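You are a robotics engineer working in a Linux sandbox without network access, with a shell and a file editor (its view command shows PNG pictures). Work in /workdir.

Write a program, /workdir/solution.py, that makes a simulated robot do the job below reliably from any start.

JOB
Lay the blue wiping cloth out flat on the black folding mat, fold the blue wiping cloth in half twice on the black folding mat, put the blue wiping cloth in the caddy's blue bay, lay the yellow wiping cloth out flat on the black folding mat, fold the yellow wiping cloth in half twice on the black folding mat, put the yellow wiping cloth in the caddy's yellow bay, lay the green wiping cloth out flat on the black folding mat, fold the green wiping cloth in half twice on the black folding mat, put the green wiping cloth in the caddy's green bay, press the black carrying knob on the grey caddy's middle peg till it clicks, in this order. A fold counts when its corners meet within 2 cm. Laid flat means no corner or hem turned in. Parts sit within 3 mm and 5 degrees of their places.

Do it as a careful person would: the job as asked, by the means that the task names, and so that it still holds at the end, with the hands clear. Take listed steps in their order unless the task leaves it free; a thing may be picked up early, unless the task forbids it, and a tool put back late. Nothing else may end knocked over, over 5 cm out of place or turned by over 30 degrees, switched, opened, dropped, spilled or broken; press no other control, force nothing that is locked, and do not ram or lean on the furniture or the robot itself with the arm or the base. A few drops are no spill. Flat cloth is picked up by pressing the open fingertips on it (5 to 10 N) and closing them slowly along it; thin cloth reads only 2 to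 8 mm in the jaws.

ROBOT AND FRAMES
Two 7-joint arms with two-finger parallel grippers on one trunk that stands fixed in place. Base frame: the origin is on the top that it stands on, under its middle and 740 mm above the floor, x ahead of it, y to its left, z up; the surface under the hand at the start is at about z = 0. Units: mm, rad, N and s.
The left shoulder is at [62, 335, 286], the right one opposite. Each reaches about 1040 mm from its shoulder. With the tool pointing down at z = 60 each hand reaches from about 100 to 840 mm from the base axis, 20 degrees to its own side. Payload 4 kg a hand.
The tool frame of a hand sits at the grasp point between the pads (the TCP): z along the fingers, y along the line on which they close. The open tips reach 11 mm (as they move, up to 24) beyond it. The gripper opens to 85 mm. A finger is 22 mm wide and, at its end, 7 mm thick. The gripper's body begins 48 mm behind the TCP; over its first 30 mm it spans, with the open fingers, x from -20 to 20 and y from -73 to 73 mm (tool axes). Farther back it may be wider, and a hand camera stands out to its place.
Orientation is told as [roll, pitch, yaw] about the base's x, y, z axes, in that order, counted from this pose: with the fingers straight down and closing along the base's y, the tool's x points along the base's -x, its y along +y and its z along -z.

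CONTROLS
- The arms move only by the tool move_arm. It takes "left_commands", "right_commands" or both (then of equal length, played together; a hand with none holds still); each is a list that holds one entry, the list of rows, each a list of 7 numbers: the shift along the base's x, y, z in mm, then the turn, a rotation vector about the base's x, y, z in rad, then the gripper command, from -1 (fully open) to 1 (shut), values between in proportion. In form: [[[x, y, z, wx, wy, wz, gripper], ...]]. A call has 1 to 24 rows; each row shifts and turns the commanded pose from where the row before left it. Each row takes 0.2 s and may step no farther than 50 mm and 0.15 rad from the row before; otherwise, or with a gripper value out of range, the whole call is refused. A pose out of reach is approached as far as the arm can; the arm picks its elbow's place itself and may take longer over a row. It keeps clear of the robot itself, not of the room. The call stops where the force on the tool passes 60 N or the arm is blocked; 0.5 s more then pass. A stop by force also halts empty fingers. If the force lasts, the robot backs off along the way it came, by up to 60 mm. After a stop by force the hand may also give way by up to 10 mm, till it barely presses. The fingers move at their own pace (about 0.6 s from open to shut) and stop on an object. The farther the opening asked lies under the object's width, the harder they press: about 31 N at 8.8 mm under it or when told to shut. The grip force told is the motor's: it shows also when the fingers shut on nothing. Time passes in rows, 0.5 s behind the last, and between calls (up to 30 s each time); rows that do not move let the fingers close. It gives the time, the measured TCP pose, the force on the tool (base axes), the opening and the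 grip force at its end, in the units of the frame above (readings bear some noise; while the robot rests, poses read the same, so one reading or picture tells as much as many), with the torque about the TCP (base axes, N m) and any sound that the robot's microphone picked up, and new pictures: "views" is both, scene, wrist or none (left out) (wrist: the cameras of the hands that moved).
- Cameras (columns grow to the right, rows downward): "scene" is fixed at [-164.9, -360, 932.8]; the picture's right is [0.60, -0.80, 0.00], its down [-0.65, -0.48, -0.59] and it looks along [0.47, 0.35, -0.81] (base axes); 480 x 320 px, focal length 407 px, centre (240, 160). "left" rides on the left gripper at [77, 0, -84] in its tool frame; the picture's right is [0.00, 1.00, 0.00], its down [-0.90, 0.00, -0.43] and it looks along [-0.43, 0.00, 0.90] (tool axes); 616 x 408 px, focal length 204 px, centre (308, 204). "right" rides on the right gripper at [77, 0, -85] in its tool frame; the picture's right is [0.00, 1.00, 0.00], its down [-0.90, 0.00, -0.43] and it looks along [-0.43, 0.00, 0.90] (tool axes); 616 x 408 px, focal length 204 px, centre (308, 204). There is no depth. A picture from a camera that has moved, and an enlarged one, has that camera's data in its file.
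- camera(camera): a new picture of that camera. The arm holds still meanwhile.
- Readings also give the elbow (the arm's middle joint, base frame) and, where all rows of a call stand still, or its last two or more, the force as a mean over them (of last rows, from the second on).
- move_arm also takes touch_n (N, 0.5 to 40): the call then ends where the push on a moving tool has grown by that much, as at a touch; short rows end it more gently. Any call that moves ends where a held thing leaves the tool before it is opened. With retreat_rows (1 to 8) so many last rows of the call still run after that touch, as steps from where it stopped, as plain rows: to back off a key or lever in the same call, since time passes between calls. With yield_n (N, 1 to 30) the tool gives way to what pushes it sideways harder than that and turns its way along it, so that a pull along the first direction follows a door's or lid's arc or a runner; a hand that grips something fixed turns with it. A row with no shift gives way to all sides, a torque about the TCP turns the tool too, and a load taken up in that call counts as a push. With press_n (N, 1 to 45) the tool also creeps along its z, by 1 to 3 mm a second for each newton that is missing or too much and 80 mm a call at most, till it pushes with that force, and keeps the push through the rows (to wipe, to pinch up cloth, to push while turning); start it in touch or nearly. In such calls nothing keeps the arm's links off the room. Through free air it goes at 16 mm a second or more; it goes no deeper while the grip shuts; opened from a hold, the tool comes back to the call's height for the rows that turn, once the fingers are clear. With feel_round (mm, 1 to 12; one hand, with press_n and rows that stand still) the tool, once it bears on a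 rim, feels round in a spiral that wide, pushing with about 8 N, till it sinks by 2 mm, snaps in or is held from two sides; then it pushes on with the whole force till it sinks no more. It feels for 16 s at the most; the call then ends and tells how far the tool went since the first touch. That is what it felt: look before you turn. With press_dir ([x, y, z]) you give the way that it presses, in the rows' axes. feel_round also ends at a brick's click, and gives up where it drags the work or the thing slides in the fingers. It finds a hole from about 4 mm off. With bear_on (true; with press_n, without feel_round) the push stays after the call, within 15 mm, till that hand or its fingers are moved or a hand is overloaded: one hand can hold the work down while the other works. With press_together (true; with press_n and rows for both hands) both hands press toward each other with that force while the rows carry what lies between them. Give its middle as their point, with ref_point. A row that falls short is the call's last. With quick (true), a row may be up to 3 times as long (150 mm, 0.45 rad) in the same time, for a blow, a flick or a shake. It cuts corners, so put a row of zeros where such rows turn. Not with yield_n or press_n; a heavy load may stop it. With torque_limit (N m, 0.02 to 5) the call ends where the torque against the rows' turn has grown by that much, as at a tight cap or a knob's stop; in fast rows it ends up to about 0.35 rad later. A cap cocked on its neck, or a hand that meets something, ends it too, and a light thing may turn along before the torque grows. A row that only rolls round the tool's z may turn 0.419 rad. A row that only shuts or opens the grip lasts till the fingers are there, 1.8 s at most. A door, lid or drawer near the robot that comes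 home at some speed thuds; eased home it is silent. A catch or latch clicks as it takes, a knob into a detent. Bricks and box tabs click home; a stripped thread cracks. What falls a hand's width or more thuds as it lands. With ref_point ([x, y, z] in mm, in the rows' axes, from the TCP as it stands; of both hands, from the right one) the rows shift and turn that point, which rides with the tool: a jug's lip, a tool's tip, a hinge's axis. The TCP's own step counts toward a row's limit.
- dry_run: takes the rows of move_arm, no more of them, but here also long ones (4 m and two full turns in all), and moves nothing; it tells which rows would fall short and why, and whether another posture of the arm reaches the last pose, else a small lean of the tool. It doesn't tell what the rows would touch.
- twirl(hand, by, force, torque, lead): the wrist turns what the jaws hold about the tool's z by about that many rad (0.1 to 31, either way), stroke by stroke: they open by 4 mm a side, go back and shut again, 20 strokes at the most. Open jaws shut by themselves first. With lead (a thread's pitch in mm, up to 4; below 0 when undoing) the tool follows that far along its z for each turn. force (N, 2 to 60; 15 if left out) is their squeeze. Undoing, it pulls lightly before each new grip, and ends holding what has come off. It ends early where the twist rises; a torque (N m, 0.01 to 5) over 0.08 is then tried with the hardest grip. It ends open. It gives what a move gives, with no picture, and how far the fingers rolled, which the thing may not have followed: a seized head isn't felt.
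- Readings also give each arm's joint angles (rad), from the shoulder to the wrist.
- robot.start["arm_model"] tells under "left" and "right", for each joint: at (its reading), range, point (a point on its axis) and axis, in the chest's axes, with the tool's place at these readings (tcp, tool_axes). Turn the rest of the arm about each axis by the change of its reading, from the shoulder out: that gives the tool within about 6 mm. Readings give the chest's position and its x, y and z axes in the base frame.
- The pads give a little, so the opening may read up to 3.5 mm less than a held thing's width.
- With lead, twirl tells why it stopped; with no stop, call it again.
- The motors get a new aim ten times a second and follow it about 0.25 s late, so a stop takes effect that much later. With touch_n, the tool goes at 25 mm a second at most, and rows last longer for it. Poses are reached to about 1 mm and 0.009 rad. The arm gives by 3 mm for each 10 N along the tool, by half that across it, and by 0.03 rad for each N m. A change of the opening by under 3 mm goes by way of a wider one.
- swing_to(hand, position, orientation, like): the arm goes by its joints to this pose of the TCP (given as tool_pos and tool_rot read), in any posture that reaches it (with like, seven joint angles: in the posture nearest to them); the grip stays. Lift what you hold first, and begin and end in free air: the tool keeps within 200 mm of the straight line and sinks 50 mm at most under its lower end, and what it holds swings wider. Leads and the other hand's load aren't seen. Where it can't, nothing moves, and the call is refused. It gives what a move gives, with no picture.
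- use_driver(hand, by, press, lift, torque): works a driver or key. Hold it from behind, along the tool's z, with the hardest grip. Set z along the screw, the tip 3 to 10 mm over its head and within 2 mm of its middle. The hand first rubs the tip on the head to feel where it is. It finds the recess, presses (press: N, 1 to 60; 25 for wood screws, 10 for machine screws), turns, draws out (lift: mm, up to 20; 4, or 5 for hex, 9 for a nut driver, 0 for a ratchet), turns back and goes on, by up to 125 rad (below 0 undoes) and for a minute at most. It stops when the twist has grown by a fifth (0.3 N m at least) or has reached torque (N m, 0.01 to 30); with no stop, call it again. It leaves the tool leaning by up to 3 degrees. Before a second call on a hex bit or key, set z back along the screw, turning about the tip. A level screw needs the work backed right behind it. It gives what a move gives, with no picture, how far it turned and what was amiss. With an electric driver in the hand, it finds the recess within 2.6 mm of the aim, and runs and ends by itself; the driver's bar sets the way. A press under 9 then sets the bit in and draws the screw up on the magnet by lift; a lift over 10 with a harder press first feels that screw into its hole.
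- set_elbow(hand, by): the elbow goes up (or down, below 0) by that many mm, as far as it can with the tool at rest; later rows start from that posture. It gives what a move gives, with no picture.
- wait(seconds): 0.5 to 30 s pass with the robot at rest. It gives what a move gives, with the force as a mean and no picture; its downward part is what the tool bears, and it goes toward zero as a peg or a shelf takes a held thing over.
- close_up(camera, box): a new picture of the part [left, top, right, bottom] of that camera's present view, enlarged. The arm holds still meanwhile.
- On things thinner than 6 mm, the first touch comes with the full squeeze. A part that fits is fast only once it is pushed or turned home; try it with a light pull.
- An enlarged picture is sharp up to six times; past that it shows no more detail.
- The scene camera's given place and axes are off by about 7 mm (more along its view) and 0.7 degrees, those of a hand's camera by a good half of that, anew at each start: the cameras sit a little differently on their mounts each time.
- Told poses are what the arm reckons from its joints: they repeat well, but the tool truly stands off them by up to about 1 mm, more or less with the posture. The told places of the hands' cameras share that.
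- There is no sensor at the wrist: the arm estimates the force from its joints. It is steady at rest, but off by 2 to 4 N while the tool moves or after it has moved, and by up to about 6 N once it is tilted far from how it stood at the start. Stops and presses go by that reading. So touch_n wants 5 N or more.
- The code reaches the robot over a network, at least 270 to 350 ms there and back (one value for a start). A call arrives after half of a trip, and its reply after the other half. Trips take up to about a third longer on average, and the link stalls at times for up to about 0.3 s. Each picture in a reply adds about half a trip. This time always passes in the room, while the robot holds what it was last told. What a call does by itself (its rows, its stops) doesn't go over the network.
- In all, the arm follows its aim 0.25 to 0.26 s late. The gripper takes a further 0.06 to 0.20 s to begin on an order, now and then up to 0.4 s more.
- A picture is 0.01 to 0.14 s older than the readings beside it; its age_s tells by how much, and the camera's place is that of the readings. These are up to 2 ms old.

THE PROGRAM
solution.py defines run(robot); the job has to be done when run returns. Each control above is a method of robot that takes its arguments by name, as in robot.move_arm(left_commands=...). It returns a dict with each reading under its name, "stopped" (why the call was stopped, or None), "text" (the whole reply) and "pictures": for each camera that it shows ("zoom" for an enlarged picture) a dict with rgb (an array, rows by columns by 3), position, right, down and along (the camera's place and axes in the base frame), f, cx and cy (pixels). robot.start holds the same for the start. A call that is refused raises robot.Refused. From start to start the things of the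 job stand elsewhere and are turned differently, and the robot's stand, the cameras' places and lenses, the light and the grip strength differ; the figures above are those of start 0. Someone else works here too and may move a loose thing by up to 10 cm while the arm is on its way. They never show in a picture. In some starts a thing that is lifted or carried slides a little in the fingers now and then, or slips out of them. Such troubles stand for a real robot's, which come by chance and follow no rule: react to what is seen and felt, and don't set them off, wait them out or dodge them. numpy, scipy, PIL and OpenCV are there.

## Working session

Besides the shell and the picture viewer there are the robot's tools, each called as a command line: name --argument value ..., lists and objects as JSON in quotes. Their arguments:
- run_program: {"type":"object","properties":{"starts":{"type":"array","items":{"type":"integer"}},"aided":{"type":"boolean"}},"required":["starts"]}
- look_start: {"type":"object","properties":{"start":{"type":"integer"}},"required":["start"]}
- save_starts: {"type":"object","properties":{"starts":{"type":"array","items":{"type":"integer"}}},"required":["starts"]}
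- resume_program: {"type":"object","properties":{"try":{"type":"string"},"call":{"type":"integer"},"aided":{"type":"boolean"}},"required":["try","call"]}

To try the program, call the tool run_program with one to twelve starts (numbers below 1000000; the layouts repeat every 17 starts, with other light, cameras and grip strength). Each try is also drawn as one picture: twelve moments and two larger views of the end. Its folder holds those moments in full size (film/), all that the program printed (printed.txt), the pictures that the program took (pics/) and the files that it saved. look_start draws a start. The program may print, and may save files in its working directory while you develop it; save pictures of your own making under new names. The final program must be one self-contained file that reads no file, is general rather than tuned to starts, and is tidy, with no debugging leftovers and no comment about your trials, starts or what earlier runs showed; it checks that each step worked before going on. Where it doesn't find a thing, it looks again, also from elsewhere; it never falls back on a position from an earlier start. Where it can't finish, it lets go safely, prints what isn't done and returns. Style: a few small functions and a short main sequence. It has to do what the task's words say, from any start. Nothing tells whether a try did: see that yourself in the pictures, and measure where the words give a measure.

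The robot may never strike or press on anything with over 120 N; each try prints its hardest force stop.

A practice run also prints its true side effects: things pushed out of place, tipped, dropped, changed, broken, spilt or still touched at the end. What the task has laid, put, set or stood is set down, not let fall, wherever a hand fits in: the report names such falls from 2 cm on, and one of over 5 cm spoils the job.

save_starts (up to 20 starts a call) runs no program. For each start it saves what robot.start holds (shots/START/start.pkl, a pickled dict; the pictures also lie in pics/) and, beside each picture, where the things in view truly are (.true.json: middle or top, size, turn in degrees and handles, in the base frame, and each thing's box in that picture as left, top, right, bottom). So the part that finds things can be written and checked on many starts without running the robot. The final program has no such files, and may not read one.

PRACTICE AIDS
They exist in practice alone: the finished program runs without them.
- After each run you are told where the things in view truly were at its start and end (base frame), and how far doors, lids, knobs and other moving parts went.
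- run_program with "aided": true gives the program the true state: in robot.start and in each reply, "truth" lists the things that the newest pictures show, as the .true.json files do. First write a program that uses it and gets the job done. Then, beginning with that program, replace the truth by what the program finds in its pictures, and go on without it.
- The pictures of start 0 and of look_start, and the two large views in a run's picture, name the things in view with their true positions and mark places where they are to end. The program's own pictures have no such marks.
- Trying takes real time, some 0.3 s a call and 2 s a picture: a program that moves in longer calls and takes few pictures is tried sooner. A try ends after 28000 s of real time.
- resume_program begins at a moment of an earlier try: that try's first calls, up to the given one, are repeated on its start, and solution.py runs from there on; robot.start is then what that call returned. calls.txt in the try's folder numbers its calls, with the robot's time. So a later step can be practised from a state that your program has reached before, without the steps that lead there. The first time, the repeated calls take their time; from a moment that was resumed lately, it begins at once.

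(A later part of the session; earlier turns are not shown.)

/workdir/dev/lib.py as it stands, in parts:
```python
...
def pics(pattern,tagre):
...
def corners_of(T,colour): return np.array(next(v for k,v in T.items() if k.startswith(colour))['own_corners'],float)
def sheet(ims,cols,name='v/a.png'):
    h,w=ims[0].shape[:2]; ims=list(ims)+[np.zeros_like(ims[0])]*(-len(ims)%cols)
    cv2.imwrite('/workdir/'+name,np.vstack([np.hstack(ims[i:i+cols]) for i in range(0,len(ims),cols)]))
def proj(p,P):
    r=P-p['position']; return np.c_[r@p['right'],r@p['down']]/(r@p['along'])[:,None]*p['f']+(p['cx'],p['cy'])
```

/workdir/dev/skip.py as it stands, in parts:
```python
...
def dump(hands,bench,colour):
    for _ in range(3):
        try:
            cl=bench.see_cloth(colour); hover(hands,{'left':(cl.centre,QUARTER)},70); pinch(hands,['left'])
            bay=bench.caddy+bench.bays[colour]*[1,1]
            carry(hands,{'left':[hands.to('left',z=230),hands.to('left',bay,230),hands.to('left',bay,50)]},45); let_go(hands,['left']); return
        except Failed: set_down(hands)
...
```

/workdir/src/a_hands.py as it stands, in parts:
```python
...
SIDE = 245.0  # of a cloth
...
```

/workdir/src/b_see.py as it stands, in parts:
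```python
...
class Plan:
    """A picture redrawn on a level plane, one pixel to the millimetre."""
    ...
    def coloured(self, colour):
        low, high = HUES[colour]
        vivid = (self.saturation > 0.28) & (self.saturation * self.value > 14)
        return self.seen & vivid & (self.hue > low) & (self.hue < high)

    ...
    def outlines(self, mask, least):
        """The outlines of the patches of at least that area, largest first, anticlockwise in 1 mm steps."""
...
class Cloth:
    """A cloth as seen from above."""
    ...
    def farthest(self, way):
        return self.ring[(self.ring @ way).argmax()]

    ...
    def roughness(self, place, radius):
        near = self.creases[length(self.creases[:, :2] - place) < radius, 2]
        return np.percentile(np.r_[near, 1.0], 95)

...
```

```bash
cd /workdir && cat > /tmp/a.py <<'E'
exec(open('/workdir/dev/lib.py').read())
ims=[]
for run,n,t,p,T,r in pics('095','^p$'):
    b=next(v for k,v in T.items() if k.startswith('blue'))
    print(run,n,b['centre'],b['top_z'],np.round(corners_of(T,'blue')).astype(int).tolist())
    if run.endswith(('38','14')):
        im=cv2.resize(np.ascontiguousarray(p['rgb'][:,:,::-1]),(400,300)); ims.append(im)
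sheet(ims,3)
E
python3 /tmp/a.py; grep -n -A8 "RES slide" runs/095_start14/log.txt | cut -c1-170
```

```text
095_start14 147 [320.0, -66.0, 5.0] 13.0 [[297, -142, 11], [298, -141, 10], [295, -147, 9], [297, -141, 6]]
095_start14 155 [306.0, -68.0, 5.0] 15.0 [[273, -141, 11], [274, -140, 10], [270, -145, 9], [274, -140, 6]]
095_start14 179 [308.0, -79.0, 5.0] 14.0 [[275, -151, 11], [274, -150, 10], [275, -158, 8], [280, -155, 6]]
095_start23 162 [309.0, -77.0, 8.0] 35.0 [[248, -132, 4], [264, -149, 3], [279, -150, 3], [292, -139, 3]]
095_start28 165 [315.0, -72.0, 5.0] 22.0 [[290, -153, 5], [290, -146, 4], [291, -141, 3], [289, -153, 5]]
095_start31 123 [320.0, -68.0, 5.0] 17.0 [[295, -145, 6], [296, -145, 3], [296, -144, 3], [302, -144, 6]]
095_start31 144 [311.0, -80.0, 5.0] 17.0 [[286, -159, 10], [285, -159, 4], [285, -160, 3], [302, -154, 7]]
095_start31 167 [307.0, -76.0, 5.0] 20.0 [[281, -153, 13], [281, -156, 4], [285, -158, 3], [298, -147, 8]]
095_start38 147 [311.0, -69.0, 5.0] 19.0 [[282, -140, 19], [280, -142, 18], [282, -150, 3], [304, -128, 11]]
095_start38 154 [318.0, -71.0, 5.0] 19.0 [[296, -144, 19], [292, -146, 18], [293, -153, 3], [315, -131, 10]]
095_start38 162 [312.0, -73.0, 5.0] 16.0 [[284, -145, 16], [280, -146, 15], [282, -153, 3], [305, -133, 7]]
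095_start42 142 [309.0, -70.0, 5.0] 21.0 [[285, -145, 3], [283, -144, 13], [278, -145, 9], [284, -148, 11]]
095_start42 168 [309.0, -81.0, 5.0] 16.0 [[296, -159, 7], [285, -155, 12], [284, -158, 8], [291, -160, 11]]
095_start8 144 [318.0, -69.0, 5.0] 16.0 [[297, -147, 11], [298, -147, 7], [290, -148, 6], [296, -142, 5]]
095_start8 169 [302.0, -81.0, 8.0] 28.0 [[294, -152, 13], [289, -154, 9], [282, -159, 7], [292, -153, 8]]
200:   RES slide 6 7 [320,-66,5]
201-#146 [539] t=397.4 move_ p r=[333,-104,330] y-1.1 F[-1,-1,0] o=69.6/0.0 e[126,-332]
202-#147 [540] t=397.4 close p 
203-#148 [543] t=400.6 swing  r=[420,-400,194] y-2.6 F[1,-1,-3] o=69.6/0.1 e[168,-376]
204-#149 [544] t=402.8 move_  l=[403,-69,112] y2.0 F[0,0,0] o=56.4/0.0 e[252,96]
205-#150 [557] t=409.7 move_  l=[387,-75,32] y2.1 F[1,0,0] o=18.8/0.0 e[413,142]
206-#151 [563] t=411.5 move_  l=[392,-72,25] y2.1 F[1,0,0] o=0.0/22.7 e[417,144]
207-#152 [569] t=414.1 move_  l=[390,-75,124] y2.1 F[1,1,0] o=44.0/0.0 e[390,155]
208-   RES b 72 46 0.48 [127,129] 0.98 sp 7 g 0.00 [0,0] FAIL nip
```

View /workdir/v/a.png

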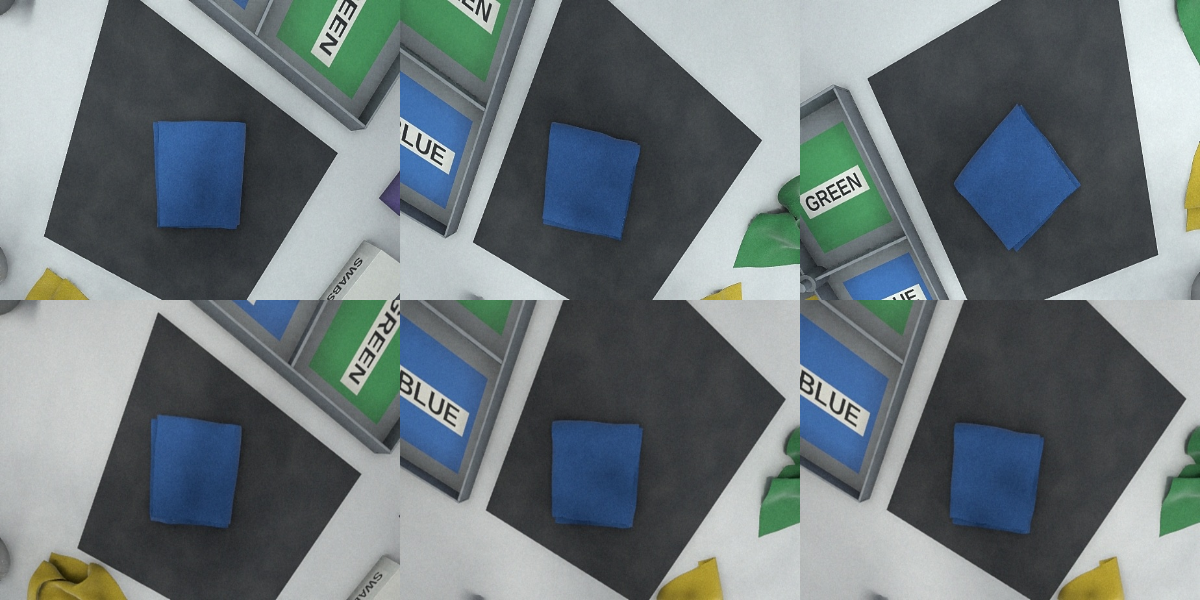

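```bash
cd /workdir && cat > dev/t20.py <<'E'
import glob,re,sys,numpy as np
for pat in sys.argv[1].split(','):
  for d in sorted(glob.glob(f'runs/{pat}*')):
    k=0
    for l in open(d+'/log.txt'):
        w=l.split() or ['']
        if l[0]=='#': n=int(w[0][1:]); last=l
        if w[0]=='TRUTH' and w[2]=='see': flat=np.array(eval(w[3]),float); ft=w[7]
        if 'ACT fold' in l: k=1; up=None
        if k and w[0]=='PINCHED': op=w[1]; P=[np.array(eval(x)) for x in re.findall(r'[lr]=(\[\S+\])',last)]
        if k and w[0]=='TRUTH' and w[2]=='up': up=np.array(eval(w[3]),float); F=re.findall(r'F(\[\S+\])',last);  Q=[np.array(eval(x)) for x in re.findall(r'[lr]=(\[\S+\])',last)]
        if k and w[0]=='TRUTH' and w[2]=='folded' and up is not None:
            c=np.array(eval(w[3]),float); e=np.sort(np.linalg.norm(c[:,None]-c[None],axis=2),1)[:,1].max(); k=0
            m=flat.mean(0); o=sorted(range(4),key=lambda i:(-(flat[i,0]>m[0])*1 if 0 else int(flat[i,0]<m[0]),int(flat[i,1]<m[1])))
            f=flat[o]; u=up[o]; hx=(Q[0][0]+Q[1][0])/2
            dl=P[0][0]-(f[0,0]+f[2,0])/2; dr=P[1][0]-(f[1,0]+f[3,0])/2
            if len(sys.argv)<3 or e>float(sys.argv[2]): print(d[5:8]+d.split('start')[1].rjust(3),w[1][0],f'e{e:3.0f} top{ft} d({dl:.0f},{dr:.0f})',op,f'sp{P[0][1]-P[1][1]:.0f}/{Q[0][1]-Q[1][1]:.0f}',' '.join(f'({a[0]-hx:.0f},{a[2]:.0f})' for a in u),f'w{u[0,1]-u[1,1]:.0f},{u[2,1]-u[3,1]:.0f}')
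E
python3 dev/t20.py 091,092,095
```

```text
091 34 b e 15 top13 d(2,2) [2,2] sp199/203 (2,13) (-2,15) (-16,13) (-20,16) w240,236
091 34 y e  6 top8 d(2,1) [2,2] sp204/208 (-10,13) (-12,14) (-15,15) (-13,15) w245,247
091 34 g e  6 top8 d(2,0) [2,2] sp200/205 (-12,12) (-3,13) (-15,14) (-3,15) w243,246
091 34 g e  7 top10 d(1,0) [2,2] sp200/204 (4,14) (8,14) (3,15) (7,13) w239,245
091 35 b e  8 top13 d(0,2) [2,2] sp202/206 (10,13) (4,17) (-8,12) (-2,16) w233,245
091 35 y e 10 top21 d(5,0) [2.3,2] sp197/202 (11,19) (-5,12) (-2,14) (-11,15) w233,240
091 37 b e  7 top14 d(1,1) [1.9,2.2] sp197/202 (-21,16) (7,13) (-22,19) (-2,15) w242,245
091 37 y e  7 top7 d(4,2) [2.2,1.9] sp201/204 (14,13) (9,13) (13,13) (8,12) w246,244
091 37 g e  8 top8 d(3,2) [1.9,1.9] sp201/205 (12,12) (2,13) (12,11) (-4,12) w245,240
091 38 b e  8 top9 d(2,0) [2.1,2.1] sp204/209 (-7,14) (-11,14) (-9,14) (-17,15) w249,246
091 38 y e  5 top13 d(-0,1) [2.1,2.1] sp199/205 (-6,17) (-18,15) (-10,20) (-20,15) w243,241
091 38 g e  6 top12 d(4,1) [2.1,2.1] sp200/206 (-2,16) (2,12) (-19,13) (1,17) w245,246
091 39 b e 18 top14 d(-2,-1) [2,2.4] sp198/201 (24,19) (-18,13) (-4,18) (-18,14) w241,236
091 39 y e  7 top11 d(-1,-2) [2,2] sp199/203 (-17,17) (-10,15) (-20,15) (-11,12) w243,246
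091 39 y e 13 top17 d(-3,-0) [2,2] sp202/207 (20,12) (-2,18) (16,19) (-6,14) w243,245
091 39 y e 13 top13 d(0,-4) [2,2] sp197/204 (8,16) (18,12) (-10,14) (12,17) w244,238
091 42 b e 18 top10 d(-0,1) [2,2] sp203/207 (-4,16) (2,14) (-14,13) (-17,13) w245,238
091 42 y e 13 top15 d(2,-0) [2,2] sp201/206 (12,24) (-6,17) (6,18) (-8,19) w243,247
091 42 g e  5 top9 d(2,0) [2,2] sp202/207 (-10,16) (-2,12) (-12,14) (-4,12) w246,246
091 43 b e  7 top11 d(-1,1) [2,2] sp200/205 (-16,14) (-9,14) (-19,16) (-12,17) w239,243
091 43 y e 16 top9 d(0,0) [2,2] sp201/205 (2,17) (-8,15) (-6,14) (-10,13) w242,244
091 43 g e  9 top11 d(2,-1) [2,2] sp200/205 (-10,17) (8,15) (-11,16) (-9,16) w243,244
091 44 b e 10 top13 d(0,-2) [2,2] sp205/209 (16,18) (4,18) (6,17) (-0,14) w242,241
091 44 y e 10 top12 d(-2,-2) [2,2] sp200/204 (-6,12) (-4,12) (-13,15) (-5,16) w243,240
091 44 g e 12 top14 d(-2,-1) [2,2] sp203/207 (-8,15) (14,15) (-10,12) (-20,14) w244,242
091 46 b e  5 top13 d(1,3) [1.9,1.9] sp202/206 (-9,17) (-24,16) (-13,14) (-28,15) w239,244
091 46 y e  9 top11 d(4,-0) [1.9,2.4] sp204/208 (-12,16) (-12,15) (-16,14) (-18,17) w246,241
091 46 g e  7 top20 d(2,5) [2.4,2.4] sp200/204 (-2,14) (-1,14) (-11,12) (-25,15) w239,242
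091 46 g e 28 top13 d(2,2) [1.9,2.4] sp199/203 (-11,16) (-9,16) (-19,13) (-10,15) w234,245
091 48 b e 12 top15 d(2,-0) [2,2.5] sp196/199 (-12,19) (8,12) (-16,12) (-4,17) w235,243
091 48 y e  6 top10 d(0,0) [2.5,2] sp200/205 (-6,14) (-7,12) (-10,17) (-7,14) w238,245
091 48 g e  6 top10 d(0,2) [2,2] sp202/206 (-2,13) (-4,11) (-6,13) (-6,12) w245,242
091 49 b e 12 top11 d(2,0) [2.2,2.2] sp196/201 (-6,18) (-0,16) (-14,13) (-6,18) w239,241
091 49 y e 11 top10 d(0,2) [2.5,2.9] sp202/206 (7,13) (-20,17) (-3,14) (-21,15) w242,242
091 49 g e  9 top14 d(-0,2) [2.5,2.5] sp199/203 (10,14) (8,12) (0,18) (-2,13) w246,238
092 14 b e  6 top9 d(-2,-0) [2,2] sp205/208 (-1,11) (4,13) (-5,13) (-6,13) w243,245
092 23 b e  8 top10 d(-4,-0) [1.9,1.9] sp201/205 (2,10) (2,15) (-13,13) (-6,13) w242,243
092 28 b e  7 top14 d(-1,0) [2,2] sp201/206 (-15,16) (-3,16) (-24,15) (-4,16) w245,235
092 31 b e  7 top8 d(-4,-2) [2.4,2.1] sp204/207 (0,14) (10,12) (-2,13) (-2,13) w238,245
092 38 b e 11 top14 d(0,0) [2.1,2.1] sp199/203 (-7,16) (-4,17) (-27,16) (-2,11) w238,237
092 42 b e 14 top10 d(-2,0) [2,2] sp203/208 (-12,17) (-0,15) (-12,14) (-18,13) w243,241
092 44 b e  6 top14 d(-2,-2) [2,2] sp198/203 (10,18) (10,14) (-2,17) (-6,14) w235,245
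092 46 b e  8 top18 d(0,-2) [2.4,2.4] sp203/208 (-4,12) (2,13) (-4,17) (0,13) w248,243
092  6 b e 10 top10 d(-2,-2) [2,2] sp198/203 (15,14) (11,13) (-7,13) (8,14) w238,234
095 14 b e 11 top14 d(3,-0) [2,2] sp200/204 (-9,14) (7,12) (-19,15) (3,16) w237,240
095 23 b e 40 top10 d(-3,-0) [1.9,1.9] sp202/206 (-3,16) (18,25) (-11,12) (-25,19) w241,234
095 28 b e 10 top9 d(-2,0) [2,2] sp200/205 (3,11) (-1,15) (3,11) (-4,16) w242,240
095 31 b e  3 top9 d(-2,-3) [2.4,2.1] sp202/207 (0,13) (-10,15) (-1,14) (-10,17) w242,244
095 38 b e 31 top9 d(-2,0) [2.1,2.1] sp200/204 (-10,15) (6,16) (-12,15) (-10,13) w235,245
095 42 b e 10 top12 d(-2,-2) [2,2] sp200/206 (-13,16) (10,13) (-15,15) (-2,14) w239,242
095 44 b e 65 top17 d(-2,-4) [2,2] sp203/208 (30,24) (-2,18) (-2,27) (-14,18) w237,240
095  6 b e 75 top12 d(-2,-0) [2,4.8] sp201/206 (2,13) (13,62) (-13,12) (-10,15) w241,241
095  8 b e 16 top13 d(-2,-3) [2,2] sp202/207 (-18,20) (-4,14) (-22,15) (-16,14) w243,239
```

```bash
cd /workdir && cat > dev/t21.py <<'E'
exec(open('/workdir/dev/lib.py').read())
import pickle
out=[]
for pat in ['08','09']:
  for run,n,t,p,T,r in pics(pat,'_fold$'):
    col=t.split('_')[0]
    try: c=corners_of(T,col)
    except Exception: continue
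    b=next(v for k,v in T.items() if k.startswith(col))
    plan=Plan(p,np.array(b['centre'][:2]),160); rings=plan.outlines(plan.coloured(col)&(plan.points[...,1]<80),5000)
    if not rings: continue
    cl=Cloth(plan,rings[0]); D=np.linalg.norm(c[:,None]-c[None],axis=2)
    kind='strip' if cl.box.size.max()>190 else 'pack'
    e=np.sort(D,1)[:,1].max() if kind=='strip' else D.max()
    size=(SIDE/2,SIDE+4) if kind=='strip' else (SIDE/2,SIDE/2)
    ok=not(abs(cl.box.size-5-size).max()>9 or cl.box.filled<.92)
    out.append(dict(run=run,n=n,col=col,kind=kind,e=e,ok=ok,size=cl.box.size,filled=cl.box.filled,c=c,p=p,centre=np.array(b['centre'][:2]),top=b['top_z']))
pickle.dump(out,open('/tmp/folds.pkl','wb'))
for kind in ('strip','pack'):
    E=np.array([o['e'] for o in out if o['kind']==kind]); K=np.array([o['ok'] for o in out if o['kind']==kind])
    print(kind,len(E),'ok:',np.histogram(E[K],[0,8,12,16,20,25,200])[0],'rej:',np.histogram(E[~K],[0,8,12,16,20,25,200])[0])
E
python3 dev/t21.py; ls runs | cut -c1-3 | uniq -c | tail -18 | tr '\n' ' '
```

```text
strip 142 ok: [52 46 22  8  0  6] rej: [0 3 0 0 0 5]
pack 113 ok: [10 43 30 12  7  4] rej: [0 0 1 3 0 3]
      1 078       1 079       1 080       1 081       1 082       1 083      12 084      12 085       1 086       1 087      12 088      12 089      12 090      12 091      12 092       1 093       1 094      10 095 
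```

```bash
cd /workdir && cat > dev/t22.py <<'E'
exec(open('/workdir/dev/lib.py').read())
out=pickle.load(open('/tmp/folds.pkl','rb'))
ims=[]
for o in out:
    if o['kind']=='pack' and o['ok'] and o['e']>18.5:
        plan=Plan(o['p'],o['centre'],160); cl=Cloth(plan,plan.outlines(plan.coloured(o['col'])&(plan.points[...,1]<80),5000)[0])
        s=2; x,y=np.meshgrid(*(cl.box.centre[i]-75+np.arange(150*s)/s for i in (0,1)))
        px=proj(o['p'],np.c_[x.ravel(),y.ravel(),np.full(x.size,6)]).reshape(*x.shape,2).astype(np.float32)-.5
        im=cv2.remap(np.ascontiguousarray(o['p']['rgb'][:,:,::-1]),px,None,cv2.INTER_CUBIC).astype(float)
        g=np.log(im.mean(2)+10); g=np.clip(128+400*(g-np.median(g)),0,255); im=cv2.cvtColor(np.uint8(g),cv2.COLOR_GRAY2BGR)
        for c in o['c']: cv2.circle(im,tuple(int(v) for v in (c[:2]-cl.box.centre+75)*s),2,(0,0,255),-1)
        cv2.putText(im,f"{o['run'].replace('_start','/')} {o['n']} e{o['e']:.0f} z{sorted(o['c'][:,2].astype(int).tolist())}",(2,12),0,.42,(0,255,255),1); ims.append(im)
sheet(ims,4); print(len(ims))
E
python3 dev/t22.py
```

```text
12
```

View /workdir/v/a.png

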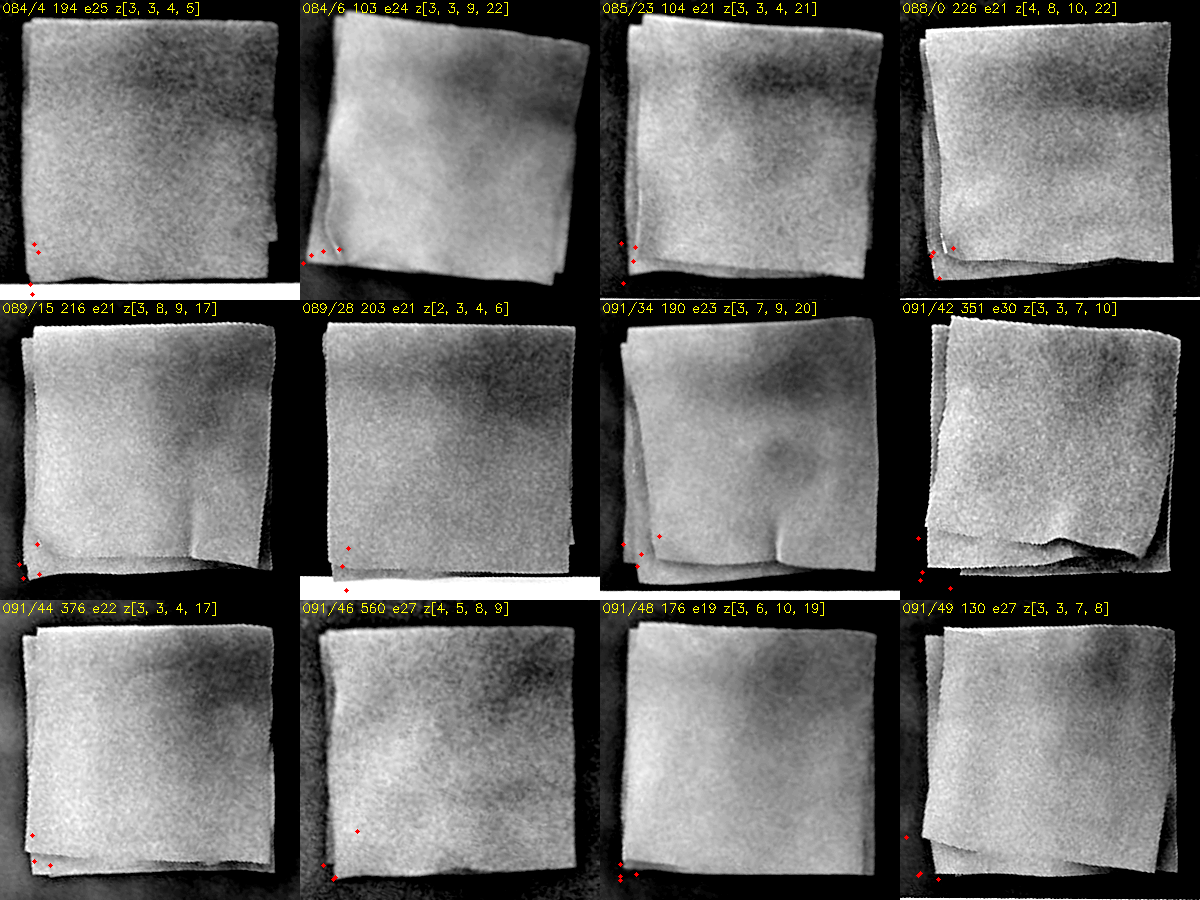

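```bash
cd /workdir && cat > dev/t23.py <<'E'
import glob,re,sys,numpy as np
np.set_printoptions(precision=1,suppress=True,linewidth=200)
R=[];N=[]
def f(v): return '('+','.join(f'{a:3.0f}' for a in v)+')'
for pat in sys.argv[1].split(','):
  for d in sorted(glob.glob(f'runs/{pat}*')):
    k=0
    for l in open(d+'/log.txt'):
        w=l.split() or ['']
        if 'ACT fold' in l: k=1; S={}; nc=0
        if 'FAILED' in l or 'ACT stow' in l: k=0
        if not k: continue
        if w[0]=='TRUTH' and w[1] in('blue','yellow','green'): S.setdefault(w[2],[]).append(np.array(eval(w[3]),float))
        if w[0] in('CORNER','END'): S.setdefault(w[0],[]).append(np.array(eval(w[1]),float))
        if w[0]=='CLAMP': S['hand']=np.array(eval(w[2]),float); S['o']=float(w[1])
        if len(S.get('folded',[]))==2 and 'end' in S:
            k=0; c0,c9=S['folded']; top=c0[:,1]<c0[:,1].mean()
            if np.ptp(c9[:,1])>100: continue
            m=lambda c,s:c[s].mean(0)[:2]
            held=m(S['clamp'][-1],top)-S['hand']; moved=m(S['clamp'][-1],top)-m(S['corner'][-2],top)
            aim=S['END'][-1]-m(S['corner'][-1],~top)
            e0=m(S['end'][-2],top)-m(S['end'][-2],~top); e1=m(S['end'][-1],top)-m(S['end'][-1],~top); e2=m(c9,top)-m(c9,~top)
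            d1=lambda c,s:np.linalg.norm(np.diff(c[s],axis=0))
            sp=np.linalg.norm(c9[:,None]-c9,axis=2).max()
            R.append(np.r_[held,moved,aim,e0,e1,e2,d1(c0,top),d1(c0,~top),d1(c9,top),d1(c9,~top),sp])
            if sp>float(sys.argv[2]): print(d[5:8]+d.split('start')[1].rjust(3),f"o{S['o']}",'held',f(held),'mv',f(moved),'aim',f(aim),'dn',f(e0),'go',f(e1),'pat',f(e2),'f1',f(R[-1][-5:-3]),f(R[-1][-3:-1]),f'{sp:.0f}')
R=np.array(R); print(len(R)); print(np.median(R,0)); print(R.std(0))
for j in (0,1):
    for cols in ([0],[4],[0,4],[6],[8]):
        A=np.c_[np.ones(len(R)),R[:,[c+j for c in cols]]]; s=np.linalg.lstsq(A,R[:,10+j],rcond=None)[0]; print('xy'[j],cols,np.round(s,2).tolist(),(R[:,10+j]-A@s).std().round(1),end=' | ')
    print()
E
python3 dev/t23.py 088,089,090,091,092 15.5
```

```text
088  0 o2.2 held (-26,-22) mv ( -6,  0) aim ( 34,-15) dn (  7,-14) go (  8,  4) pat (  7,  4) f1 (  8,  9) ( 20,  5) 21
088 28 o2.0 held (-32,-18) mv ( -6,  8) aim ( 34,-12) dn (  2, -6) go ( -2, 12) pat ( -2, 12) f1 (  8,  5) (  6,  4) 18
088 31 o2.1 held (-31,-13) mv ( -7,  4) aim ( 29,-18) dn ( -2,-17) go ( -4, -6) pat ( -4, -6) f1 ( 11,  6) (  9,  6) 16
089 15 o2.0 held (-25,-18) mv ( -6,  6) aim ( 31,-16) dn (  2,-16) go (  2, -2) pat (  0, -4) f1 ( 12, 15) ( 20, 12) 21
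089 16 o2.0 held (-30,-14) mv ( -4,  5) aim (  4,  0) dn (-26,  2) go (-24, 16) pat (-26, 16) f1 ( 12, 79) ( 18, 81) 81
089 28 o2.0 held (-30,-17) mv ( -4, 10) aim ( 37, -6) dn (  7, -2) go (  4, 14) pat (  4, 14) f1 (  5, 11) (  3,  2) 17
089 28 o2.0 held (-36,-16) mv ( -8, 15) aim ( 35,-12) dn (  3,  2) go ( -2, 15) pat ( -2, 15) f1 ( 10,  5) ( 13,  1) 21
089  3 o2.0 held (-38,-16) mv (-10,  4) aim ( 34,-17) dn ( -8,-12) go ( -8, -7) pat (-10, -6) f1 ( 11,  4) (  2,  4) 16
089  3 o2.0 held (-38,-16) mv (-10,  5) aim ( 30,-11) dn ( -9,-16) go (-10, -2) pat (-10, -2) f1 (  7, 14) (  5,  9) 16
089  8 o2.0 held (-30,-16) mv (-10,  4) aim ( 35,-16) dn (  8, -6) go ( 14,  2) pat ( 16, -0) f1 ( 11,  5) ( 40,  5) 40
091 34 o2.0 held (-28,-15) mv ( -8,  6) aim ( 33,-20) dn (  6,-11) go (  8,  1) pat (  8,  1) f1 ( 15, 13) ( 23, 12) 23
091 35 o2.0 held (-30,-18) mv ( -6,  2) aim ( 32,-18) dn (  2,-26) go ( -1, -6) pat ( -2, -6) f1 (  8,  5) (  5,  4) 17
091 35 o2.0 held (-30,-16) mv ( -6,  4) aim ( 30,-18) dn (  0,-20) go (  0, -2) pat (  0, -2) f1 (  2, 10) (  2,  9) 16
091 37 o1.9 held (-34,-13) mv ( -6, 11) aim ( 38,-14) dn (  4, -4) go (  0,  8) pat ( -0,  8) f1 (  8,  7) ( 18,  6) 18
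091 42 o2.0 held (-32,-16) mv ( -8,  4) aim ( 28,-22) dn ( -4,-20) go ( -8,-11) pat ( -8,-10) f1 ( 12, 13) ( 21, 16) 30
091 44 o2.0 held (-25,-14) mv ( -6,  8) aim ( 28,-21) dn ( -1,-18) go ( -2, -6) pat ( -4, -8) f1 (  6, 12) ( 18,  8) 22
091 46 o1.9 held (-34,-19) mv ( -9,  6) aim ( 28, -4) dn ( -3, -4) go ( -4, 14) pat ( -3, 15) f1 (  6, 28) (  2, 24) 27
091 48 o2.0 held (-29,-18) mv ( -4,  4) aim ( 30,-16) dn ( -2,-17) go ( -3, -4) pat ( -4, -4) f1 (  7, 12) ( 11,  9) 19
091 49 o2.2 held (-35,-13) mv (-10, 13) aim ( 29,-17) dn ( -4,-21) go ( -6,-11) pat ( -8,-11) f1 (  9, 12) ( 19, 10) 27
091 49 o2.5 held (-30,-10) mv ( -6,  6) aim ( 34,-12) dn (  4,-12) go (  4,  1) pat (  3,  1) f1 ( 11, 10) ( 17,  5) 17
75
[-30.5 -14.   -6.5   6.5  33.  -17.    1.5 -12.5  -0.5  -1.   -1.   -1.    7.3   6.4   6.8   4.6  11.8]
[3.  2.9 2.2 3.3 4.1 3.9 4.8 5.7 5.1 5.9 5.3 5.9 3.3 9.2 6.5 9.4 9.7]
x [0] [23.49, 0.8] 4.7 | x [4] [-25.55, 0.76] 4.2 | x [0, 4] [1.42, 1.02, 0.88] 3.0 | x [6] [-1.92, 0.99] 2.3 | x [8] [-0.36, 1.03] 0.7 | 
y [0] [-8.36, -0.57] 5.6 | y [4] [16.71, 1.04] 4.3 | y [0, 4] [11.61, -0.3, 0.99] 4.2 | y [6] [9.56, 0.8] 3.8 | y [8] [-0.08, 1.0] 0.7 | 
```

```bash
cd /workdir && cat > dev/t24.py <<'E'
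exec(open('/workdir/dev/lib.py').read())
from scipy.ndimage import map_coordinates
out=pickle.load(open('/tmp/folds.pkl','rb'))
def resp(plan,cl,corner,inward,along):
    inner=cv2.erode(cv2.fillPoly(np.zeros(plan.seen.shape,np.uint8),[np.int32(np.round(cl.ring-plan.origin))],1),np.ones((5,5)))
    light=cv2.GaussianBlur(np.log(plan.value+15),(0,0),.8)
    rise=np.clip(np.dstack(np.gradient(light)[::-1])@inward,-.03,.03)*inner
    d,s,v=np.meshgrid(np.arange(30),np.linspace(-.2,.2,17),np.arange(15,60),indexing='ij')
    P=corner-plan.origin+(d+s*(v-15))[...,None]*inward+v[...,None]*along
    return map_coordinates(rise,[P[...,1],P[...,0]],order=1).mean(2).max(1)
rows=[]
for o in out:
    if o['kind']=='pack' and o['ok']:
        plan=Plan(o['p'],o['centre'],160); cl=Cloth(plan,plan.outlines(plan.coloured(o['col'])&(plan.points[...,1]<80),5000)[0])
        s,a=cl.box.axes; L=(cl.ring-cl.box.centre)@cl.box.axes.T
        sx=np.ptp(L[L[:,1]>35,0]); sy=np.ptp(L[L[:,0]<-35,1]); corner=cl.box.centre+L[L[:,1]>35,0].min()*s+L[L[:,0]<-35,1].max()*a
        rx=resp(plan,cl,corner,s,-a); ry=resp(plan,cl,corner,-a,s)
        st=[max([0]+[i for i in range(1,29) if r[i]>.009 and r[i]>=r[i-1] and r[i]>=r[i+1]]) for r in (rx,ry)]
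        C=o['c'][:,:2]@cl.box.axes.T; e2=np.linalg.norm(C[:,None]-C,axis=2).max()
        rows.append([o['e'],e2,*np.ptp(C,axis=0),sx,sy,*st,cl.box.filled*100,*cl.box.size])
        o['row']=rows[-1]
R=np.array(rows); R=R[R[:,1].argsort()]
for i in range(0,len(R),1):
    r=R[i]
    if r[1]>13 or max(r[6:8])>9 or max(r[4:6])>131: print('e%2d/%2d d(%2d,%2d) s(%d,%d) st(%2d,%2d) f%d box(%d,%d)'%tuple(np.round(r)))
print(len(R),np.median(R,0).round(1))
E
python3 dev/t24.py
```

```text
e10/ 5 d( 5, 5) s(130,133) st( 7, 9) f96 box(134,133)
e12/ 6 d( 3, 5) s(130,131) st( 4,10) f96 box(131,131)
e12/ 6 d( 3, 6) s(122,128) st( 2,11) f95 box(125,128)
e11/ 6 d( 4, 6) s(133,132) st( 3, 4) f96 box(133,132)
e 7/ 7 d( 5, 5) s(130,126) st( 8,10) f97 box(131,128)
e12/ 7 d( 2, 7) s(134,132) st( 3, 6) f96 box(134,132)
e13/ 7 d( 7, 6) s(130,129) st( 4,14) f96 box(130,129)
e10/ 8 d( 3, 7) s(126,125) st(11,14) f96 box(127,127)
e 9/ 8 d( 5, 6) s(131,129) st( 4,11) f95 box(132,131)
e10/ 8 d( 4, 8) s(127,128) st( 8,11) f96 box(129,128)
e11/ 8 d( 7, 8) s(126,131) st( 3,11) f94 box(130,132)
e11/ 8 d( 7, 8) s(126,131) st( 3,12) f94 box(130,132)
e 9/ 9 d( 3, 9) s(124,127) st( 2,12) f95 box(127,127)
e12/ 9 d( 6, 8) s(132,133) st( 5,13) f96 box(132,133)
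e11/ 9 d( 7, 6) s(130,128) st( 3,11) f96 box(130,129)
e11/ 9 d( 7, 8) s(132,129) st( 3, 3) f96 box(132,130)
e15/10 d( 9, 7) s(132,128) st( 3, 4) f96 box(132,129)
e13/10 d( 5, 9) s(132,129) st( 4, 6) f96 box(132,129)
e11/10 d( 9, 7) s(134,126) st( 3, 4) f95 box(134,128)
e17/10 d( 3,10) s(132,127) st( 4, 3) f95 box(132,128)
e10/10 d( 3,10) s(126,129) st( 3,13) f95 box(132,129)
e15/10 d( 2,10) s(126,127) st( 4,12) f94 box(133,127)
e10/10 d( 1,10) s(130,132) st( 4,13) f96 box(130,132)
e10/10 d( 4,10) s(127,128) st(10, 3) f94 box(133,128)
e16/10 d( 6,10) s(131,128) st( 3, 4) f96 box(131,129)
e11/10 d( 7,10) s(132,130) st( 3, 4) f96 box(132,130)
e10/10 d( 3,10) s(124,126) st( 2,14) f95 box(128,127)
e12/11 d( 4,11) s(127,126) st( 4,12) f96 box(129,127)
e12/11 d( 4,11) s(127,126) st( 4,12) f96 box(129,127)
e12/11 d( 4,11) s(127,126) st( 4,12) f96 box(129,127)
e12/11 d( 4,11) s(127,126) st( 4,12) f96 box(129,127)
e11/11 d( 3,11) s(134,134) st( 3,11) f96 box(134,134)
e14/11 d( 3,11) s(128,127) st( 3,10) f96 box(130,128)
e13/11 d( 8,10) s(133,135) st(11, 8) f95 box(134,136)
e12/12 d( 6,10) s(132,130) st( 3, 4) f95 box(133,131)
e13/12 d( 8,11) s(126,127) st( 9,10) f96 box(126,127)
e13/12 d( 6,12) s(132,128) st( 3,12) f97 box(132,129)
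e15/12 d( 3,12) s(128,129) st( 4,11) f96 box(131,129)
e13/13 d(11, 9) s(132,130) st( 3,10) f96 box(132,131)
e15/13 d( 6,12) s(128,126) st( 3, 3) f95 box(132,126)
e13/13 d( 7,11) s(132,128) st( 3,11) f97 box(132,128)
e14/13 d( 6,13) s(126,128) st( 8, 9) f95 box(129,128)
e15/14 d( 9,14) s(129,130) st( 3,11) f97 box(130,130)
e16/15 d( 6,14) s(129,124) st( 2,15) f96 box(130,124)
e15/15 d( 9,14) s(130,129) st( 9, 8) f95 box(130,129)
e16/15 d( 6,15) s(126,131) st( 3,10) f93 box(131,131)
e21/17 d(11,15) s(126,129) st(14,12) f94 box(130,129)
e17/17 d( 9,14) s(130,126) st( 3, 7) f95 box(130,126)
e17/17 d( 3,17) s(128,133) st( 4,15) f94 box(128,133)
e18/17 d( 4,17) s(129,127) st( 3, 4) f95 box(131,128)
e17/17 d( 5,17) s(128,127) st( 4, 3) f95 box(131,128)
e22/17 d( 9,15) s(126,123) st( 3,12) f96 box(127,125)
e18/18 d( 6,17) s(131,130) st( 6, 7) f96 box(131,130)
e18/18 d( 5,18) s(129,131) st( 3, 2) f95 box(133,132)
e18/18 d( 4,18) s(126,130) st( 3,11) f96 box(129,130)
e21/18 d(10,17) s(126,126) st( 8,13) f94 box(130,129)
e18/18 d( 5,18) s(126,134) st( 3,15) f92 box(129,134)
e23/19 d(18,15) s(130,132) st(16,14) f94 box(131,135)
e24/19 d(17, 9) s(132,130) st(14,13) f95 box(132,130)
e21/20 d( 7,20) s(127,131) st(16,10) f94 box(131,132)
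e21/21 d( 3,21) s(127,132) st( 3, 7) f94 box(131,132)
e25/25 d( 4,25) s(129,133) st( 3, 6) f96 box(132,133)
e27/26 d(16,21) s(130,126) st( 2,15) f95 box(130,128)
e27/27 d(17,24) s(126,127) st( 3, 3) f95 box(130,127)
e30/30 d(17,24) s(126,133) st(12,22) f93 box(128,133)
106 [ 12.   10.1   5.    9.4 128.3 128.2   3.    6.5  95.6 130.2 128.7]
```

```bash
cd /workdir && cat > dev/t25.py <<'E'
import glob,re,sys,numpy as np
np.set_printoptions(precision=1,suppress=True,linewidth=200)
R=[];N=[]
def f(v): return '('+','.join(f'{a:3.0f}' for a in v)+')'
for pat in sys.argv[1].split(','):
  for d in sorted(glob.glob(f'runs/{pat}*')):
    k=0
    for l in open(d+'/log.txt'):
        w=l.split() or ['']
        if w[0]=='NEAR': near=w[1]
        if w[0]=='TRUTH' and w[2]=='see': flat=np.array(eval(w[3]),float)
        if 'ACT fold' in l: k=1; S={}; nc=0
        if 'FAILED' in l or 'ACT stow' in l: k=0
        if not k: continue
        if w[0]=='TRUTH' and w[1] in('blue','yellow','green'): S.setdefault(w[2],[]).append(np.array(eval(w[3]),float))
        if w[0] in('CORNER','END'): S.setdefault(w[0],[]).append(np.array(eval(w[1]),float))
        if w[0]=='CORNER': S.setdefault('G',[]).append(np.array(eval(w[2]),float))
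        if w[0]=='CLAMP': S['hand']=np.array(eval(w[2]),float); S['o']=float(w[1])
        if len(S.get('end',[]))==2:
            k=0; c0=S['folded'][0]; c9=S['end'][-1]; top=c0[:,1]<c0[:,1].mean()
            if np.ptp(c9[:,:2],axis=0).max()>35: continue
            m=lambda c,s:c[s].mean(0)[:2]
            o=lambda c,s,w:c[s][(c[s][:,:2]@w).argmax()][:2]
            a,b=S['corner'][-2:]
            e1=S['CORNER'][-2]-o(a,top,[-1,-1]); e2=S['CORNER'][-1]-o(b,~top,[-1,1]); g2=S['G'][-1]-o(c0,~top,[-1,1])
            up=flat[:,0]<flat[:,0].mean()
            sl=(c0[up&~top]-c0[~up&~top])[0,:2]; sr=(c0[up&top]-c0[~up&top])[0,:2]
            s9l=(c9[up&~top]-c9[~up&~top])[0,:2]; s9r=(c9[up&top]-c9[~up&top])[0,:2]
            R.append(np.r_[e1,e2,g2,m(b,~top)-m(c0,~top),sl,sr,s9l,s9r,m(c9,top)-m(c9,~top),S['hand']-m(a,top),S['END'][-1]-m(b,~top)])
            if len(sys.argv)>2: print(d[5:8]+d.split('start')[1].rjust(3),*[f(v) for v in R[-1].reshape(-1,2)])
R=np.array(R); print(len(R))
for i,nm in enumerate('cam1 cam2 far moved f1left f1right endleft endright final grip aim'.split()): print(nm,np.median(R[:,2*i:2*i+2],0),R[:,2*i:2*i+2].std(0))
for j in (0,1):
    A=np.c_[np.ones(len(R)),R[:,[18+j,20+j]]]; s=np.linalg.lstsq(A,R[:,16+j],rcond=None)[0]; print(s.round(2).tolist(),(R[:,16+j]-A@s).std().round(1), np.corrcoef(R[:,[j,2+j,4+j]].T)[0])
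E
python3 dev/t25.py 088,089,090,091; python3 dev/t25.py 092,095
```

```text
85
cam1 [1. 1.] [2.2 2.5]
cam2 [1. 1.] [2.3 2.8]
far [0. 0.] [2.6 2.1]
moved [ 0.5 -9.5] [1.3 1.9]
f1left [-4. -1.] [4.1 4.8]
f1right [-4. -1.] [2.9 5.1]
endleft [-2.  1.] [3.4 4. ]
endright [0. 5.] [3.7 5.7]
final [ 0. -1.] [4.4 5.9]
grip [24.  20.5] [2.6 3.1]
aim [ 33.5 -17. ] [2.5 3.5]
[-5.79, -1.06, 0.94] 3.3 [1.  0.5 0.3]
[-5.46, 0.88, 0.81] 3.9 [1.  0.5 0.4]
15
cam1 [-1. -1.] [1.5 2.8]
cam2 [0. 0.] [2.2 1.8]
far [-1.  0.] [1.8 2.2]
moved [ 1.  -8.5] [0.8 2.1]
f1left [-6.  2.] [1.8 7.6]
f1right [-4.  5.] [7.5 6.4]
endleft [-3.  3.] [2.  8.1]
endright [-1.  0.] [5.9 5.6]
final [ 0.5 -0.5] [5.6 7.6]
grip [21.5 19.5] [4.4 5. ]
aim [ 31. -16.] [2.4 4. ]
[1.1, -1.03, 0.73] 3.5 [1.  0.7 0.3]
[-13.57, 1.26, 0.73] 2.4 [1.  0.2 0.1]
```

```bash
cd /workdir && cat > dev/t22.py <<'E'
exec(open('/workdir/dev/lib.py').read())
out=pickle.load(open('/tmp/folds.pkl','rb'))
ims=[];G=[]
for o in out:
    if o['kind']=='strip' and o['ok']:
        plan=Plan(o['p'],o['centre'],160); cl=Cloth(plan,plan.outlines(plan.coloured(o['col'])&(plan.points[...,1]<80),5000)[0])
        s,a=cl.box.axes; L=(cl.ring-cl.box.centre)@cl.box.axes.T
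        ft=[np.ptp(L[L[:,1]*k>95,0]) for k in (1,-1)]+[np.ptp(L[L[:,0]<-35,1]),np.ptp(L[L[:,0]>35,1])]+[1000*cl.roughness(cl.farthest(k*a-s),50) for k in (1,-1)]+[cl.box.filled*100]
        if o['e']<15.5: G.append(ft); continue
        print(o['run'],o['n'],int(o['e']),np.round(ft).astype(int),o['top'])
        s=1.4; x,y=np.meshgrid(*(cl.box.centre[i]-h+np.arange(int(2*h*s))/s for i,h in enumerate((72,138))))
        px=proj(o['p'],np.c_[x.ravel(),y.ravel(),np.full(x.size,6)]).reshape(*x.shape,2).astype(np.float32)-.5
        im=cv2.remap(np.ascontiguousarray(o['p']['rgb'][:,:,::-1]),px,None,cv2.INTER_CUBIC).astype(float)
        g=cv2.GaussianBlur(np.log(im.max(2)+10),(0,0),1); g=np.clip(128+500*(g-np.median(g)),0,255); im=cv2.cvtColor(np.uint8(g),cv2.COLOR_GRAY2BGR)
        for c in o['c']: cv2.circle(im,tuple(int(v) for v in (c[:2]-cl.box.centre+(72,138))*s),2,(0,0,255),-1)
        cv2.putText(im,f"{o['run'].replace('_start','/')} {o['n']} e{o['e']:.0f}",(60,12),0,.42,(0,255,255),1); ims.append(im)
sheet(ims,7); print(np.percentile(G,[2,10,50,90,98],axis=0).round())
E
python3 dev/t22.py
```

```text
084_start10 140 28 [124 123 250 251  22  87  94] 26.0
084_start10 329 18 [125 123 254 251  20  50  95] 20.0
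084_start14 289 15 [125 120 257 252  23  40  94] 17.0
084_start4 174 18 [121 125 255 253  35  38  96] 18.0
084_start9 272 17 [124 124 250 249  17  24  97] 20.0
085_start13 77 27 [118 122 248 247  26  34  93] 31.0
085_start33 111 16 [127 125 253 253  22  34  97] 18.0
085_start6 79 15 [123 126 251 254  30  29  96] 17.0
088_start14 79 15 [125 124 253 257  23  28  97] 17.0
088_start9 203 15 [123 123 252 253  39  32  96] 16.0
089_start16 100 78 [127 126 258 259  25  34  93] 24.0
089_start23 425 15 [125 121 251 256  43  75  95] 32.0
091_start39 118 17 [119 121 245 249  29  30  95] 19.0
091_start42 92 18 [122 122 252 253  28  38  97] 17.0
091_start43 214 16 [127 127 254 259  36  66  96] 17.0
091_start46 531 28 [124 123 249 253  33  29  95] 18.0
095_start23 133 39 [123 122 248 251  24  40  93] 28.0
095_start38 121 31 [119 121 251 252  38  33  96] 22.0
095_start8 118 16 [126 126 257 258  33  45  96] 16.0
[[120. 121. 245. 247.  18.  23.  94.]
 [122. 122. 248. 251.  21.  28.  95.]
 [124. 125. 251. 255.  26.  34.  96.]
 [127. 127. 256. 259.  41.  62.  97.]
 [128. 129. 257. 260.  64.  70.  97.]]
```

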